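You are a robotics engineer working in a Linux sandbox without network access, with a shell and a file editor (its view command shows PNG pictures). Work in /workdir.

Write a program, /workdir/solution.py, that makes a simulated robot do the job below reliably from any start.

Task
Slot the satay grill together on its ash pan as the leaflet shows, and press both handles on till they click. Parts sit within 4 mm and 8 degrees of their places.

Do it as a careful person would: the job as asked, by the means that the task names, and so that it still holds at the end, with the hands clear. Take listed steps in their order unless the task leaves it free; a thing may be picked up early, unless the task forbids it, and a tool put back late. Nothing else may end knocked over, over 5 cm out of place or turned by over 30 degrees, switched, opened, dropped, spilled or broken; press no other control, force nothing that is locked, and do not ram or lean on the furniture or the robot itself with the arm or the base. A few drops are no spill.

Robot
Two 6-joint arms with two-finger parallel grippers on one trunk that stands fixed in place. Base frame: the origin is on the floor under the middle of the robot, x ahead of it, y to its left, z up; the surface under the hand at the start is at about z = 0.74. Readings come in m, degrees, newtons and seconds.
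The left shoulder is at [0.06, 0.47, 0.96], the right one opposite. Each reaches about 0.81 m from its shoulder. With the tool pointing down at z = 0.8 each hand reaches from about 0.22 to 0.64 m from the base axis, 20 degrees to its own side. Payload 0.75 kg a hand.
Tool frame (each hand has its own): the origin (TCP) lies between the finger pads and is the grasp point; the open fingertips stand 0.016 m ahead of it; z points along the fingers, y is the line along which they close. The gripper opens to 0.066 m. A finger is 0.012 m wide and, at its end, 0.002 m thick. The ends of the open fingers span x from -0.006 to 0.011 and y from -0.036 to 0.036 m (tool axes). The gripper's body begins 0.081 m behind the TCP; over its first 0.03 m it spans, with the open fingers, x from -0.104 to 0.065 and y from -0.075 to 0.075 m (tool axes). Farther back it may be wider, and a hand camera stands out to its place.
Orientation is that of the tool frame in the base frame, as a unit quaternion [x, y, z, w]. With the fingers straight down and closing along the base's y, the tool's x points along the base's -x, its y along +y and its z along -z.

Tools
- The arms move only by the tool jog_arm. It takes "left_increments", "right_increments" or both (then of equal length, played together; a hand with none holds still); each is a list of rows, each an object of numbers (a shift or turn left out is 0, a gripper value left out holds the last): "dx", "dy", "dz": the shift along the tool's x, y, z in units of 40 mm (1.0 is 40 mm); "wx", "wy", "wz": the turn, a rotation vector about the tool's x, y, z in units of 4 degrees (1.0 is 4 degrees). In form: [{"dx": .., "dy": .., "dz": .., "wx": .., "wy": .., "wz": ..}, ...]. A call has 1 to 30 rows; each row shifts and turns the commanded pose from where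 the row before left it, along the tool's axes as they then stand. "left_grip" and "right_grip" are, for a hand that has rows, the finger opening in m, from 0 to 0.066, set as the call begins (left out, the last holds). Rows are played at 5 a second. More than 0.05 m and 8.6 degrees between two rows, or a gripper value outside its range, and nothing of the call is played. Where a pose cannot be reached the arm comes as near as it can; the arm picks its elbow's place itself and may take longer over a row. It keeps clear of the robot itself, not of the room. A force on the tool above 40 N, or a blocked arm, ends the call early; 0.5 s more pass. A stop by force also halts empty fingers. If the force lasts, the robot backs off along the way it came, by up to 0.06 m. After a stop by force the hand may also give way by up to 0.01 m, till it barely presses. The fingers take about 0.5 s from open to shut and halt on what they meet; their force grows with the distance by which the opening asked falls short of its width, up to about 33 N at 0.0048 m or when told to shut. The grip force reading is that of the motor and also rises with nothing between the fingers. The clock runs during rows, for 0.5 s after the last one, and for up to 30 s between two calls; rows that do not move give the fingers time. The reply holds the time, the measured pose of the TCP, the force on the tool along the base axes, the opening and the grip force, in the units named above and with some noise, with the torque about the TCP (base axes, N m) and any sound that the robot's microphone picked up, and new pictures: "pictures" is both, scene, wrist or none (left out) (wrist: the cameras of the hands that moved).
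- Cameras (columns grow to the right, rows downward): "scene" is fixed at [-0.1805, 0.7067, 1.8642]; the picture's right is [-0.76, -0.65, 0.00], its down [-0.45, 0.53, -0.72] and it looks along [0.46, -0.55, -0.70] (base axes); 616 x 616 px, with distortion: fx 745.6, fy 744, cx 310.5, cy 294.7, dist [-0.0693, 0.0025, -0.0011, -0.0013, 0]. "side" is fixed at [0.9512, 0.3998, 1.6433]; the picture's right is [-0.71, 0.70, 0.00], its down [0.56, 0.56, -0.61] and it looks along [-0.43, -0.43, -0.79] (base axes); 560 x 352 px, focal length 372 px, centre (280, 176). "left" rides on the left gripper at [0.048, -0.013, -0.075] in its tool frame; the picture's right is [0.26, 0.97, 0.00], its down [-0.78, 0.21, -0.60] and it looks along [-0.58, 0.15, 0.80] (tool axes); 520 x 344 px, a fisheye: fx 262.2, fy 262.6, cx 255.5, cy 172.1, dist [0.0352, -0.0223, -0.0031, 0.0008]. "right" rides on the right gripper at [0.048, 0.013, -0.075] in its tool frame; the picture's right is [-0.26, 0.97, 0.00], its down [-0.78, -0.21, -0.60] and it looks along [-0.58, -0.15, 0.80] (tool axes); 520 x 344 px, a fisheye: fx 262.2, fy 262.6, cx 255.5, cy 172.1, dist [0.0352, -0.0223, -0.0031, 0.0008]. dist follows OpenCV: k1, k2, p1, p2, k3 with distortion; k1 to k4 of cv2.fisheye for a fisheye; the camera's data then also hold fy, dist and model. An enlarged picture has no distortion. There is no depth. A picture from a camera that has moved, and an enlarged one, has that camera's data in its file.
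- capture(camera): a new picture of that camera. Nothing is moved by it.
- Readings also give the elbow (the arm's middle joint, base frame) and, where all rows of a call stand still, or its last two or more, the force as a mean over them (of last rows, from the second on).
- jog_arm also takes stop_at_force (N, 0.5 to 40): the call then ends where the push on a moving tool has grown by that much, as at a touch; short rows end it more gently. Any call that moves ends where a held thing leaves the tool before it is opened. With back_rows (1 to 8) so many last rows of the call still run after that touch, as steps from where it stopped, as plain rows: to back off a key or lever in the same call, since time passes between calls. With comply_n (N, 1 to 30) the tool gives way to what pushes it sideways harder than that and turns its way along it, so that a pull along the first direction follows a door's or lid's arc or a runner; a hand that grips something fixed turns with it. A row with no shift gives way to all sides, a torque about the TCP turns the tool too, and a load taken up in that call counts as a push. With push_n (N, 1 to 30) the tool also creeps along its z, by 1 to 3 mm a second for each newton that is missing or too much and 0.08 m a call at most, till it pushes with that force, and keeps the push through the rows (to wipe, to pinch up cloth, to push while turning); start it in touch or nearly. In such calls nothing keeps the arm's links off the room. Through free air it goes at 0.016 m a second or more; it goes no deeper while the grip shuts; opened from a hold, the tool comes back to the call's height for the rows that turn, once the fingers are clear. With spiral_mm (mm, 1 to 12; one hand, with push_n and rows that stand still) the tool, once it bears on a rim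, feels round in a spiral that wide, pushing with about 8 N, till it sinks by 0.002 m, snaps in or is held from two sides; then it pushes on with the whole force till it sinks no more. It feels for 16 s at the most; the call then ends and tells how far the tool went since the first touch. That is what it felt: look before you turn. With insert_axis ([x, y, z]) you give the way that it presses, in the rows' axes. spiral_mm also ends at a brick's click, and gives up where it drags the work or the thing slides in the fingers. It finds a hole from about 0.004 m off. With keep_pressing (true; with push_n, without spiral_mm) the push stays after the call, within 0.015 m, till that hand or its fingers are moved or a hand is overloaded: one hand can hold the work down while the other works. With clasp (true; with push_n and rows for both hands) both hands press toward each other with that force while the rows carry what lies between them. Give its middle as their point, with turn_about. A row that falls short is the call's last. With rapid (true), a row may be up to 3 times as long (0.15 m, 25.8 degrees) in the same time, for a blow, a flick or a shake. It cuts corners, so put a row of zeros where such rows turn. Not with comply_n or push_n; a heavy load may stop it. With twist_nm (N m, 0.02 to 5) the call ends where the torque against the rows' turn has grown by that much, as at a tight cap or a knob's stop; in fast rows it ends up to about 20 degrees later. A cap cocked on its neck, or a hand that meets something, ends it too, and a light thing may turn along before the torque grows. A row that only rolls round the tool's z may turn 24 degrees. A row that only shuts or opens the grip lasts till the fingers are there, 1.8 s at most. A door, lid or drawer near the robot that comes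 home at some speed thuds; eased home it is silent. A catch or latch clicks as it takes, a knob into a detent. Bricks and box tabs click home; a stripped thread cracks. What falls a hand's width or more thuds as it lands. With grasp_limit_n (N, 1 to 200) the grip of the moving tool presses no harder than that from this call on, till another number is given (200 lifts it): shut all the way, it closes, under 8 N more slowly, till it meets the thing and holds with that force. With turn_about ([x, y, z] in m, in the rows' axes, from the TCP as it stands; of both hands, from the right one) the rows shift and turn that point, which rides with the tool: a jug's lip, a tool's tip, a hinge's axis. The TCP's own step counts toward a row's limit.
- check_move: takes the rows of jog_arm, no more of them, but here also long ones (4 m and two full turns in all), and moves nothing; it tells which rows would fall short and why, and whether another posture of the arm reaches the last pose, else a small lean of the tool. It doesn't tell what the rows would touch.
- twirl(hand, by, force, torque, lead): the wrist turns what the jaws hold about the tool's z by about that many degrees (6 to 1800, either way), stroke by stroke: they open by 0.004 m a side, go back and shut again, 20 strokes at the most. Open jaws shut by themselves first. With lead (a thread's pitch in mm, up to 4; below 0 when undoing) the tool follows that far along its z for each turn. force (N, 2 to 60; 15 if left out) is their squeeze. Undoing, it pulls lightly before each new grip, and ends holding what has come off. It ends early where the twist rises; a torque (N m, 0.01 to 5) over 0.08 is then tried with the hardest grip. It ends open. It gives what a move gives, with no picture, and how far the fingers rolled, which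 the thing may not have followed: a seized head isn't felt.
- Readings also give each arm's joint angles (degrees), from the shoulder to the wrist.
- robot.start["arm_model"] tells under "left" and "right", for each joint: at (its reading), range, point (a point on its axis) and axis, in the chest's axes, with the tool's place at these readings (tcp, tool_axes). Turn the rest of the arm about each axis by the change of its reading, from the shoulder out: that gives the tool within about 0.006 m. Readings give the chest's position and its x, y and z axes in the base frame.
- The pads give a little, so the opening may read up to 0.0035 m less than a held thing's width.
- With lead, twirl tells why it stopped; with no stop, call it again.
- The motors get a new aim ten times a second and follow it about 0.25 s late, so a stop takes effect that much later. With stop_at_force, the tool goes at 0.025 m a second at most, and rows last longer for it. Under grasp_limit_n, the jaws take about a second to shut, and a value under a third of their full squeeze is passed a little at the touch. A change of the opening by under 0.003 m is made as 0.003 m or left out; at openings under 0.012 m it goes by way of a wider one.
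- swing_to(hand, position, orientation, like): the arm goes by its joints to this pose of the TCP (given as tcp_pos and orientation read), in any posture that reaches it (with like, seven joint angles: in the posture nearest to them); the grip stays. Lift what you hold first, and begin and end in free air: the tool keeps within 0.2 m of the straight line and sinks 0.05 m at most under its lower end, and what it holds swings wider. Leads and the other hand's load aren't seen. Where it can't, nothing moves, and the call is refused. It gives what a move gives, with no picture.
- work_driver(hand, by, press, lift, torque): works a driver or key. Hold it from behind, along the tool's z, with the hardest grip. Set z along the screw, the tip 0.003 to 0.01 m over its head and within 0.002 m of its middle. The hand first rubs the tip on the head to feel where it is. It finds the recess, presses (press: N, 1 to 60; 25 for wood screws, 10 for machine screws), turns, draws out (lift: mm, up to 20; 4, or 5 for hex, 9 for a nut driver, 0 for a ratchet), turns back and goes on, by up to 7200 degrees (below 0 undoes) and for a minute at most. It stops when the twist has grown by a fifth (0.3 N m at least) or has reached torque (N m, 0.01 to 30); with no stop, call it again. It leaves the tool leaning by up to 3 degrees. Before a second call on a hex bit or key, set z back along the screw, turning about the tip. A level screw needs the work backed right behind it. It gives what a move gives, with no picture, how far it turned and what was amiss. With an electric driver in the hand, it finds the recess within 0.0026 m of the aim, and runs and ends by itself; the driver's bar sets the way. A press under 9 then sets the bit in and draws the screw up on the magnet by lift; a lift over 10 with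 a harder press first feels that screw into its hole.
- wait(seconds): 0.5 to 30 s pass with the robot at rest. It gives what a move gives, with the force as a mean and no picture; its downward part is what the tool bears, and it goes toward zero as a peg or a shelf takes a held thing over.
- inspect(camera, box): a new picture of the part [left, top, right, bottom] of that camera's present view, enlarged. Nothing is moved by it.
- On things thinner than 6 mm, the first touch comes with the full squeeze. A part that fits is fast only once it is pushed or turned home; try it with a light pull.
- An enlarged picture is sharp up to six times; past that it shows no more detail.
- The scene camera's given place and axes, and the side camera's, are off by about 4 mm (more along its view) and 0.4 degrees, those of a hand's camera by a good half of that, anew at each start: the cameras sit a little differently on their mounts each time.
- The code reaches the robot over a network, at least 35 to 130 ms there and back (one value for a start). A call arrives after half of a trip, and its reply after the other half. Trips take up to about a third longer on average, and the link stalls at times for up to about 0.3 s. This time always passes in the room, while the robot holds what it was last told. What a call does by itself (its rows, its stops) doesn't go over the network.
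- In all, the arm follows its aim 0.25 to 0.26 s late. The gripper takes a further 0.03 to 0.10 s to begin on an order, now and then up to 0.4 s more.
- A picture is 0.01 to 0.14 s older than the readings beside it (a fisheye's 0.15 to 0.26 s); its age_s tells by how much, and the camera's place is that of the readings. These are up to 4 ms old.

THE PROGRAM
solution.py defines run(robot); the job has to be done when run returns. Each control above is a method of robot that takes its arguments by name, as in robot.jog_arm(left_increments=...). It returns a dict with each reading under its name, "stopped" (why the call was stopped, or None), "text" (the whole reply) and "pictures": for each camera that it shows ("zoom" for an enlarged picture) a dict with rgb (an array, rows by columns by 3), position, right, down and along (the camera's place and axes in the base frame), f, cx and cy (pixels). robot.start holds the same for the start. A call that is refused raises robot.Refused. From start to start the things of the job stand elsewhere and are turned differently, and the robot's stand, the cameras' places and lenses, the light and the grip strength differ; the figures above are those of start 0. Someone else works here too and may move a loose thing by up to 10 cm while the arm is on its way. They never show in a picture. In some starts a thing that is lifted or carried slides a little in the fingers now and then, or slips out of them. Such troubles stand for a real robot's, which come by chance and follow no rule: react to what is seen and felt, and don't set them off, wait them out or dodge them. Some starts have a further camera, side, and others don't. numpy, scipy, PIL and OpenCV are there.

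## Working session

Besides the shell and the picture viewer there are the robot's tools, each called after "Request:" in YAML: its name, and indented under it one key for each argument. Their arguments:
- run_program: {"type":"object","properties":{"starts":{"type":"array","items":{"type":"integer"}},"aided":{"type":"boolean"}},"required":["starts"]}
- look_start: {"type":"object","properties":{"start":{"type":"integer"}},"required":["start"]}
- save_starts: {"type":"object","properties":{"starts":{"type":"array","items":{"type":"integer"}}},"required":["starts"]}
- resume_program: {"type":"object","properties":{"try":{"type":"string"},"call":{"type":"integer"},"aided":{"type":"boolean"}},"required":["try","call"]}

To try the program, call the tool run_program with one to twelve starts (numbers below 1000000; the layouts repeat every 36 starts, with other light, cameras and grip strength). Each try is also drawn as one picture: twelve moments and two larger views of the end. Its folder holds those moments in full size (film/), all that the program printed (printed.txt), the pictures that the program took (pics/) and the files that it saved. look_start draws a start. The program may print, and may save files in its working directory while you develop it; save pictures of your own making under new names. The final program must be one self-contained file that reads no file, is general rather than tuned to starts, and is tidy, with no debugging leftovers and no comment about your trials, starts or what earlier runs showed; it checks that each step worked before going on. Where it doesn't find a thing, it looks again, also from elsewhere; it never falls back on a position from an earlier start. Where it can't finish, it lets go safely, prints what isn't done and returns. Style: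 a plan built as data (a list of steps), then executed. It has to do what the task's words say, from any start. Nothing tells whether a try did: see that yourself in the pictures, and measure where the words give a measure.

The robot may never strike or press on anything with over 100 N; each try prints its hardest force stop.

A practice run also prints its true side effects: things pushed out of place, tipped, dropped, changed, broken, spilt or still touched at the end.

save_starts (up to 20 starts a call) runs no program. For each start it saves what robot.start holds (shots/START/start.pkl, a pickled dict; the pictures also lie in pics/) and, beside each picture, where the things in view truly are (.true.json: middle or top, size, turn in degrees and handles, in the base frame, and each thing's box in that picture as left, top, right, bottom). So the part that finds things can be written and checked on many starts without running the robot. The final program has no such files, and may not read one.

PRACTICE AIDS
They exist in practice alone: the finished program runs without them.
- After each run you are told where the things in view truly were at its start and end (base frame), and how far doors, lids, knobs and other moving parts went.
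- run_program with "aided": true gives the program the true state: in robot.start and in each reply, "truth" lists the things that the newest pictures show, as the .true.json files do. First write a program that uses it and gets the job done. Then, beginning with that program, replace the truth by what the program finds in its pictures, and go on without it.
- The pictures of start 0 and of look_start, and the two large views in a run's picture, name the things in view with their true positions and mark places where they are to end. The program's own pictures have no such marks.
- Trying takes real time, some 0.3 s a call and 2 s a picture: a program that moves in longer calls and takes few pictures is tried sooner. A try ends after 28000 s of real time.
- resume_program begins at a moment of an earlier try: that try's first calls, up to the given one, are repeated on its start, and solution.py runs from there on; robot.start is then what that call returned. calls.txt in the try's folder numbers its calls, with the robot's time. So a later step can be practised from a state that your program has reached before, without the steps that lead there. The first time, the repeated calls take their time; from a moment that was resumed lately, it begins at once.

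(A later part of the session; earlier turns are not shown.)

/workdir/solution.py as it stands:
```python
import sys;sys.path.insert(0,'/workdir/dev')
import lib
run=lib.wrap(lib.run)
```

```bash
cd /workdir && ls && wc -l src/*.py && awk 'length>120 && !/^ *(if .*: )?log\(/ {print FILENAME": "FNR": "length}' src/*.py | wc -l
```

```text
dev
ls_truth.py
pics
rect.py
runs
shots
solution.py
src
start0
v
   102 src/10_base.py
   190 src/20_shapes.py
   261 src/30_vision.py
   183 src/35_finding.py
   345 src/40_arm.py
   287 src/50_cell.py
   247 src/60_grips.py
   146 src/70_plan.py
   103 src/75_stock.py
    76 src/78_descent.py
   490 src/80_job.py
  2430 total
51
```

```bash
cd /workdir && cat dev/build.py && cat dev/chk.py && cat dev/ed.py
```

```text
import glob,re
out=[]
for f in sorted(glob.glob('/workdir/src/*.py')):
    out.append(''.join(l for l in open(f) if not re.match(r'\s*((if .*|else): )?(log|snap|dump|log_reply)\(',l)).strip('\n'))
s='\n\n\n'.join(out)+'\n'
assert not re.search(r'\b(?<!\.)(log|snap|dump|log_reply|mmdeg|describe)\(',s)
compile(s,'solution.py','exec');open('/workdir/solution.py','w').write(s);print(len(s.split('\n')),'lines')
import ast,re,sys,builtins
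s=open('/workdir/solution.py').read();t=ast.parse(s)
loads={n.id for n in ast.walk(t) if isinstance(n,ast.Name) and isinstance(n.ctx,ast.Load)}
attrs={n.attr for n in ast.walk(t) if isinstance(n,ast.Attribute) and isinstance(n.ctx,ast.Load)}
stores={n.id for n in ast.walk(t) if isinstance(n,ast.Name) and isinstance(n.ctx,ast.Store)}
defs={n.name for n in ast.walk(t) if isinstance(n,(ast.FunctionDef,ast.ClassDef))}
imps={(a.asname or a.name) for n in ast.walk(t) if isinstance(n,(ast.Import,ast.ImportFrom)) for a in n.names}
args={n.arg for n in ast.walk(t) if isinstance(n,ast.arg)}|{n.name for n in ast.walk(t) if isinstance(n,ast.ExceptHandler)}
print('unused',(stores|defs|imps)-loads-attrs);print('undefined',loads-stores-defs-imps-args-set(dir(builtins)))
print('attrs never read',{n.attr for n in ast.walk(t) if isinstance(n,ast.Attribute) and isinstance(n.ctx,ast.Store)}-attrs)
top={n.id for m in t.body if isinstance(m,ast.Assign) for x in m.targets for n in ast.walk(x) if isinstance(n,ast.Name)}|defs|imps|set(dir(builtins))
fs=[f for m in t.body for f in ([m] if isinstance(m,ast.FunctionDef) else m.body if isinstance(m,ast.ClassDef) else []) if isinstance(f,ast.FunctionDef)]
for f in fs:
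    st={n.id for n in ast.walk(f) if isinstance(n,ast.Name) and isinstance(n.ctx,ast.Store)}|{n.arg for n in ast.walk(f) if isinstance(n,ast.arg)}|{n.name for n in ast.walk(f) if isinstance(n,ast.ExceptHandler)}
    ld={n.id for n in ast.walk(f) if isinstance(n,ast.Name) and isinstance(n.ctx,ast.Load)}
    if st-ld-{'_','self'} or ld-st-top: print(f.name,'unused',st-ld-{'_','self'},'undefined',ld-st-top)
L=s.split('\n');print('long',sum(len(l)>120 for l in L),max(map(len,L)))
def sub(f,a,b,n=1):
    import glob
    if '/' not in f: f=glob.glob(f'/workdir/src/{f}*')[0]
    s=open(f).read(); assert a in s,(f,a); open(f,'w').write(s.replace(a,b,n))
def cut(f,a,b,new):
    import glob
    f=glob.glob(f'/workdir/src/{f}*')[0];s=open(f).read();i=s.index(a);j=s.index(b,i) if b else len(s);open(f,'w').write(s[:i]+new+s[j:])
```

```bash
cd /workdir && cat src/10_base.py src/20_shapes.py
```

```text
"""Slots the satay grill together on its ash pan and presses the handles on.

The program keeps a small solid model of the work place. It fits that model's edges to the
pictures, which tells where the parts and the hands truly are, and steers by the result.
Lengths are in metres and angles in degrees, except that shapes are drawn in millimetres
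and that small turns (rotation vectors) are in radians.
"""
import copy
import functools
import heapq
import itertools
import re
from collections import Counter, namedtuple

import cv2
import numpy as np
from scipy.linalg import block_diag
from scipy.optimize import linprog
from scipy.spatial.distance import cdist
from scipy.spatial.transform import Rotation
from scipy.stats import qmc

cv2.setNumThreads(1)
MM, DEG = 1e-3, np.pi / 180
X, Y, Z = np.eye(3)
HANDS = ("left", "right")


class Trouble(Exception):
    """A step did not work out."""


# ------------------------------------------------------------------------------ poses

def turn(axis, degrees):
    return cv2.Rodrigues(np.asarray(axis, float) * (degrees * DEG))[0]


def pose(place=(0, 0, 0), axes=None):
    T = np.eye(4)
    T[:3, 3] = place
    if axes is not None:
        T[:3, :3] = axes
    return T


def turned(axis, degrees):
    return pose(axes=turn(axis, degrees))


def inverse(T):
    return pose(-T[:3, :3].T @ T[:3, 3], T[:3, :3].T)


def apply(T, points):
    return np.asarray(points) @ T[:3, :3].T + T[:3, 3]


def shifted(T, shift):
    return pose(T[:3, 3] + shift, T[:3, :3])


def twist(v):
    """The pose of a small motion: a shift followed by a rotation vector."""
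    return pose(v[:3], cv2.Rodrigues(np.array(v[3:], float))[0])


def untwist(T):
    return np.r_[T[:3, 3], Rotation.from_matrix(T[:3, :3]).as_rotvec()]


def blend(A, B, share):
    return A @ twist(untwist(inverse(A) @ B) * share)


def gap(A, B):
    """Distance and angle between two poses."""
    v = untwist(inverse(A) @ B)
    return np.linalg.norm(v[:3]), np.linalg.norm(v[3:]) / DEG


def unit(v):
    return v / np.maximum(np.linalg.norm(v, axis=-1, keepdims=True), 1e-12)


def best(scored):
    """The thing with the highest score out of pairs of a score and a thing."""
    return max(scored, key=lambda pair: pair[0])[1]


def spread(millimetres, degrees):
    """Covariance of a pose that is known to so many millimetres and degrees."""
    return np.diag(np.r_[np.ones(3) * millimetres * MM, np.ones(3) * degrees * DEG] ** 2)


def carried(covariance, T):
    """The covariance of a pose, told for a frame that is fixed to it at T."""
    A = block_diag(T[:3, :3].T, T[:3, :3].T)
    A[:3, 3:] = T[:3, :3].T @ np.cross(np.eye(3), T[:3, 3]).T
    return A @ covariance @ A.T


# ----------------------------------------------------------------------------- shapes

# How each material looks beside the board's top, as log brightness and two log hues:
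# on upright faces, on faces that look up, and how far these stray.
MATERIALS = {
    "unknown": ((0.0, -0.25, -0.03), (0.0, -0.25, -0.03), (0.9, 0.3, 0.08)),
    "table": ((-0.6, 0.1, -0.04), (0.0, -0.12, -0.07), (0.2, 0.08, 0.02)),
    "board": ((-0.6, 0.11, -0.02), (0.0, 0.0, 0.0), (0.25, 0.08, 0.02)),
    "paper": ((0.3, -0.4, -0.04), (0.4, -0.4, -0.04), (0.3, 0.12, 0.03)),
    "wood": ((-0.9, 0.42, -0.03), (-0.6, 0.25, -0.07), (0.3, 0.18, 0.03)),
    "steel": ((-1.1, -0.33, -0.04), (-0.7, -0.48, -0.05), (0.45, 0.13, 0.03)),
    "black": ((-1.5, 0.0, -0.02), (-1.0, -0.32, -0.06), (0.45, 0.2, 0.04)),
    "bright": ((-0.35, 0.0, 0.0), (0.2, -0.4, -0.05), (0.5, 0.13, 0.03)),
    "blue": ((-0.65, -0.62, 0.0), (-0.35, -0.8, -0.01), (0.35, 0.18, 0.04)),
    "robot": ((-1.35, -0.38, -0.05), (-1.35, -0.38, -0.05), (0.4, 0.15, 0.03)),
}
FACES = np.array([[0, 1, 3, 2], [4, 6, 7, 5], [0, 4, 5, 1], [2, 3, 7, 6], [0, 2, 6, 4], [1, 5, 7, 3]])
EDGES = [(i, j, *sorted(set(FACES[i]) & set(FACES[j])))
         for i, j in itertools.combinations(range(6), 2) if i // 2 != j // 2]


class Shape:
    """A solid made of convex six-sided pieces, with points strung along its outer edges."""

    def __init__(self, **pieces):
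        self.material = np.array([list(MATERIALS).index(m) for m, ps in pieces.items() for _ in ps])
        self.corners = np.array([p for ps in pieces.values() for p in ps], float) * MM
        quads = self.corners[:, FACES]
        normal = unit(np.cross(quads[:, :, 2] - quads[:, :, 0], quads[:, :, 3] - quads[:, :, 1]))
        outward = quads.mean(2) - self.corners.mean(1)[:, None]
        self.normal = normal * np.sign((normal * outward).sum(-1))[..., None]
        self.offset = (self.normal * quads.mean(2)).sum(-1)
        self.low, self.high = self.corners.min((0, 1)), self.corners.max((0, 1))
        self.middle = (self.low + self.high) / 2
        self.box = np.array(list(itertools.product(*zip(self.low, self.high))))
        runs = [run for k in range(len(self.corners)) for edge in EDGES for run in self._runs(k, *edge)]
        self.point, self.step, self.sides, self.index, self.room = map(np.concatenate, zip(*runs))
        self.edge = np.repeat(np.arange(len(runs)), [len(run[0]) for run in runs])
        self.skin = self.point[(self.index % 5 == 0) | (self.room <= 1)]

    def filling(self, count):
        """So many points strewn through the solid."""
        shares = qmc.Halton(4, scramble=False).random(count + 1)[1:]
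        bulk = np.cumsum(np.ptp(self.corners, axis=1).prod(1))
        points = self.corners[np.searchsorted(bulk / bulk[-1], shares[:, 3])].reshape(count, 2, 2, 2, 3).T
        for share in shares.T[:3]:
            points = points[..., 0, :] * (1 - share) + points[..., 1, :] * share
        return points.T

    def spun(self, T, rotation):
        """The pose T after a rotation about the solid's middle, along its own axes."""
        return T @ pose(self.middle) @ rotation @ pose(-self.middle)

    def _runs(self, k, i, j, a, b):
        """The stretches of one edge of piece k that no neighbouring piece covers."""
        a, b, sides = self.corners[k, a], self.corners[k, b], self.normal[k, [i, j]]
        count = int(np.clip(np.linalg.norm(b - a) / MM, 1, 200)) | 1
        points = a + np.outer(np.arange(count) + 0.5, b - a) / count
        same = self.material == self.material[k]
        free = np.ones(count, bool)
        for n, m in (sides, sides[::-1]):
            probe = points + 0.1 * MM * n - 0.2 * MM * unit(m - n * (m @ n))
            free &= self.outside(probe)[:, same].min(1) > 0
        for start, end in np.flatnonzero(np.diff(np.r_[0, free, 0])).reshape(-1, 2):
            n = end - start
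            index = np.arange(n) - n // 2
            yield (points[start:end], np.tile((b - a) / count, (n, 1)), np.tile(sides, (n, 1, 1)),
                   index, n / 2 - np.abs(index))

    def outside(self, points):
        """About how far each point lies outside of each piece."""
        heights = points @ self.normal.transpose(1, 2, 0) - self.offset.T[:, None]
        return heights.max(0)

    def outside_box(self, points):
        return np.maximum(self.low - points, points - self.high).max(-1)

    def cast(self, origin, rays):
        """Distance at which each ray meets the solid (inf if never), and the face it meets."""
        distance, face = np.full(len(rays), np.inf), np.zeros(len(rays), int)
        with np.errstate(divide="ignore", invalid="ignore"):
            a, b = (self.low - origin)[:, None] / rays.T, (self.high - origin)[:, None] / rays.T
            near = np.flatnonzero(np.maximum(np.minimum(a, b).max(0), 0) <= np.maximum(a, b).min(0))
            slope = rays[near].astype("f") @ self.normal.transpose(1, 2, 0).astype("f")
            reach = (self.offset - self.normal @ origin).T[:, None].astype("f") / slope
        entry = np.where(slope < 0, reach, -np.inf)
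        first = entry.max(0)
        first[(first > np.where(slope >= 0, reach, np.inf).min(0)) | (first < 0)] = np.inf
        piece, rows = first.argmin(1), np.arange(len(near))
        distance[near], face[near] = first[rows, piece], piece * 6 + entry[:, rows, piece].argmax(0)
        return distance, face


def block(xs, ys, zs):
    return list(itertools.product(sorted(xs), sorted(ys), sorted(zs)))


def about(middle, width):
    return middle - width / 2, middle + width / 2


def notch(middle, width, edge, floor, flare, flare_depth):
    """Outline of a slot with a flared mouth that is cut from the height edge to the height floor."""
    a, b = about(middle, width)
    throat = edge + np.sign(floor - edge) * flare_depth
    return [(a - flare, edge), (a, throat), (a, floor), (b, floor), (b, throat), (b + flare, edge)]


def sheet(bottom, top):
    """A plate in the x-z plane, between two outlines of (x, z) points."""
    stops = sorted({x for x, _ in bottom + top})
    return [[(x, y, np.interp(x, *zip(*outline))) for x in (a + 1e-6, b - 1e-6)
             for y in about(0, 3) for outline in (bottom, top)] for a, b in zip(stops, stops[1:])]


def loft(*sections):
    """Pieces between four-cornered sections."""
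    return [list(a) + list(b) for a, b in zip(sections, sections[1:])]


# Each part has its origin in the middle of its underside and is gripped across its y axis.
SIGNS = (-1, 1)
SLOT_X, CHANNEL_Y, BAR_PITCH = 47.0, 100.0, 36.0
PAN_FLOOR, SLOT_FLOOR, SIDE_SLOT, NOTCH_FLOOR, HANDLE_SLOT = 6.0, 42.0, 26.0, 63.0, 16.0
CROSS_FOOT = [(-62.5, 2.5), (-60, 0), (60, 0), (62.5, 2.5)]


def cross_plate(height, middle):
    slots = [notch(s * SLOT_X, 4, height, SLOT_FLOOR, 2.5, 2.5) for s in SIGNS]
    return sheet(CROSS_FOOT, [(-62.5, height)] + slots[0] + middle + slots[1] + [(62.5, height)])


SHAPES = {
    "end plate": Shape(black=cross_plate(76, [(-18, 76), (-18, 101), (-16, 104), (16, 104), (18, 101), (18, 76)])),
    "dividing plate": Shape(bright=cross_plate(62, [])),
    "side plate": Shape(blue=sheet(
        [(-116, 0)] + [p for k in (-1, 0, 1) for p in notch(k * CHANNEL_Y, 4, 0, SIDE_SLOT, 2.5, 2.5)] + [(116, 0)],
        [(-116, 68)] + [p for k in range(-2, 3) for p in notch(k * BAR_PITCH, 9, 68, NOTCH_FLOOR, 2.5, 2.5)]
        + [(116, 68)])),
    "grate": Shape(steel=[block(about(0, 94), about(0, 88), (22, 25)), block(about(0, 28), about(0, 4), (25, 47))]
                   + [block(about(0, 94), (s * 41, s * 44), (0, 22)) for s in SIGNS]),
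    "bar": Shape(bright=[block(about(0, 124), about(0, 8), (0, 8))]),
    "handle": Shape(wood=[block(about(0, 60), about(0, 22), (0, 24))]),
}
# Turns about its middle that leave a part the same, and moves that leave it much alike.
HALF_TURNS, ROLLS = [pose(), turned(Z, 180)], [turned(X, 90 * k) for k in range(4)]
SAME = {kind: [a @ b for a in HALF_TURNS for b in (ROLLS if kind == "bar" else ROLLS[:1])] for kind in SHAPES}
ALIKE = {"grate": [pose(), turned(Z, 90)], "handle": ROLLS[:2], "bar": [pose(x * MM * X) for x in (0, -18, 18)]}
ALIKE.update({kind: ROLLS[::2] for kind in SHAPES if kind not in ALIKE})
SMALL = ("bar", "handle")
WEIGHTS = {"end plate": 2.3, "dividing plate": 1.7, "side plate": 3.4, "grate": 2.5, "bar": 0.6, "handle": 0.2}
PAN = Shape(steel=[block(about(0, 132), about(0, 244), (0, PAN_FLOOR))]
            + [block((s * 63, s * 66), about(0, 244), (PAN_FLOOR, 16)) for s in SIGNS]
            + [block(about(0, 126), (s * 119, s * 122), (PAN_FLOOR, 16)) for s in SIGNS]
            + [[(x, k * CHANNEL_Y + s * y, z) for x in about(0, 76) for y, top in rib for z in (PAN_FLOOR, top)]
               for k in (-1, 0, 1) for s in SIGNS for rib in (((2, 17), (4, 20)), ((4, 20), (6, 20)))])

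# The kitting board, from the middle of its top: the pan's nest and the racks of the plates.
BOARD_TOP, NEST = 0.75, (15, 0)
RACKS = [("end plate", -70, 205, 0), ("dividing plate", -70, 275, 0), ("end plate", -70, 345, 0),
         ("side plate", 52, 290, 90), ("side plate", 112, 290, 90)]
BOARD = Shape(
    board=[block(about(0, 320), about(0, 860), (-10, 0))],
    wood=[block(about(x, 70), (y + s * 2, y + s * 10), (0, 14)) for _, x, y, yaw in RACKS if not yaw for s in SIGNS]
    + [block((x + s * 4, x + s * 10), about(y + t * 52, 32), (0, 16))
       for _, x, y, yaw in RACKS if yaw for s in SIGNS for t in SIGNS]
    + [block((NEST[0] + s * a, NEST[0] + s * 73), (t * b, t * c), (0, 5))
       for s in SIGNS for t in SIGNS for a, b, c in ((67, 104, 123), (48, 123, 129))])

TABLE = Shape(table=[block((-215, 570), (-610, 900), (-40, -10))])
WALL = Shape(unknown=[block((-600, 570), (-700, -590), (-10, 900))])
# Room that is left to the things at the table's left end, and the leaflet from the middle of its foot.
KEEP_OUT = Shape(unknown=[block((50, 400), (470, 900), (-10, 100))])
LEAFLET = Shape(paper=[block((0, 3), about(0, 420), (0, 300)) @ turn(Y, 30).T, block((3, 190), about(0, 420), (0, 3))])

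# The robot: the platform that bears its arms, a finger from its tip back, the gripper's body in
# the tool frame, and the arm's links.
PLATFORM = Shape(robot=[block((-240, 190), about(0, 1240), (790, 836))])
FINGER = [[(-2.4, 0.4, 17), (-2.4, 1.9, 17), (8.45, -0.05, 16.05), (8.45, 2, 16.05)]] + [
    [(x, y, z) for x in xs for y in (inner, 27.5)] for xs, inner, z in
    [((-22.4, 19.8), 5.8, -41.7), ((-24.6, 28.5), 5.5, -47), ((-27.5, 29), 6.5, -58), ((-22, 21.5), 7, -65), ((-21, 21), 7, -82)]]
FINGERTIP, FINGER_HALF_WIDTH = np.array([3, 0, 16.5]) * MM, 6.0
FINGER_TIPS = {s: Shape(robot=np.array(loft(*FINGER[:2])) * (1, s, 1)) for s in SIGNS}
FINGER_ROOTS = {s: Shape(robot=np.array(loft(*FINGER[1:])) * (1, s, 1)) for s in SIGNS}
PALM = Shape(robot=[block((-22, 22), (-76, 76), (-110, -81)), block((-35, 30), (-28, 28), (-222, -110)),
                    block((22, 68), (-27, 27), (-104, -76)), block((-108, -35), (-42, 42), (-136, -92))])
FOREARM = Shape(robot=[block((-33, 33), (-33, 33), (-30, 320))])
UPPER_ARM = Shape(robot=[block((-25, 25), (-35, 35), (0, 270)), block((-25, 80), (-35, 35), (270, 325))])
```

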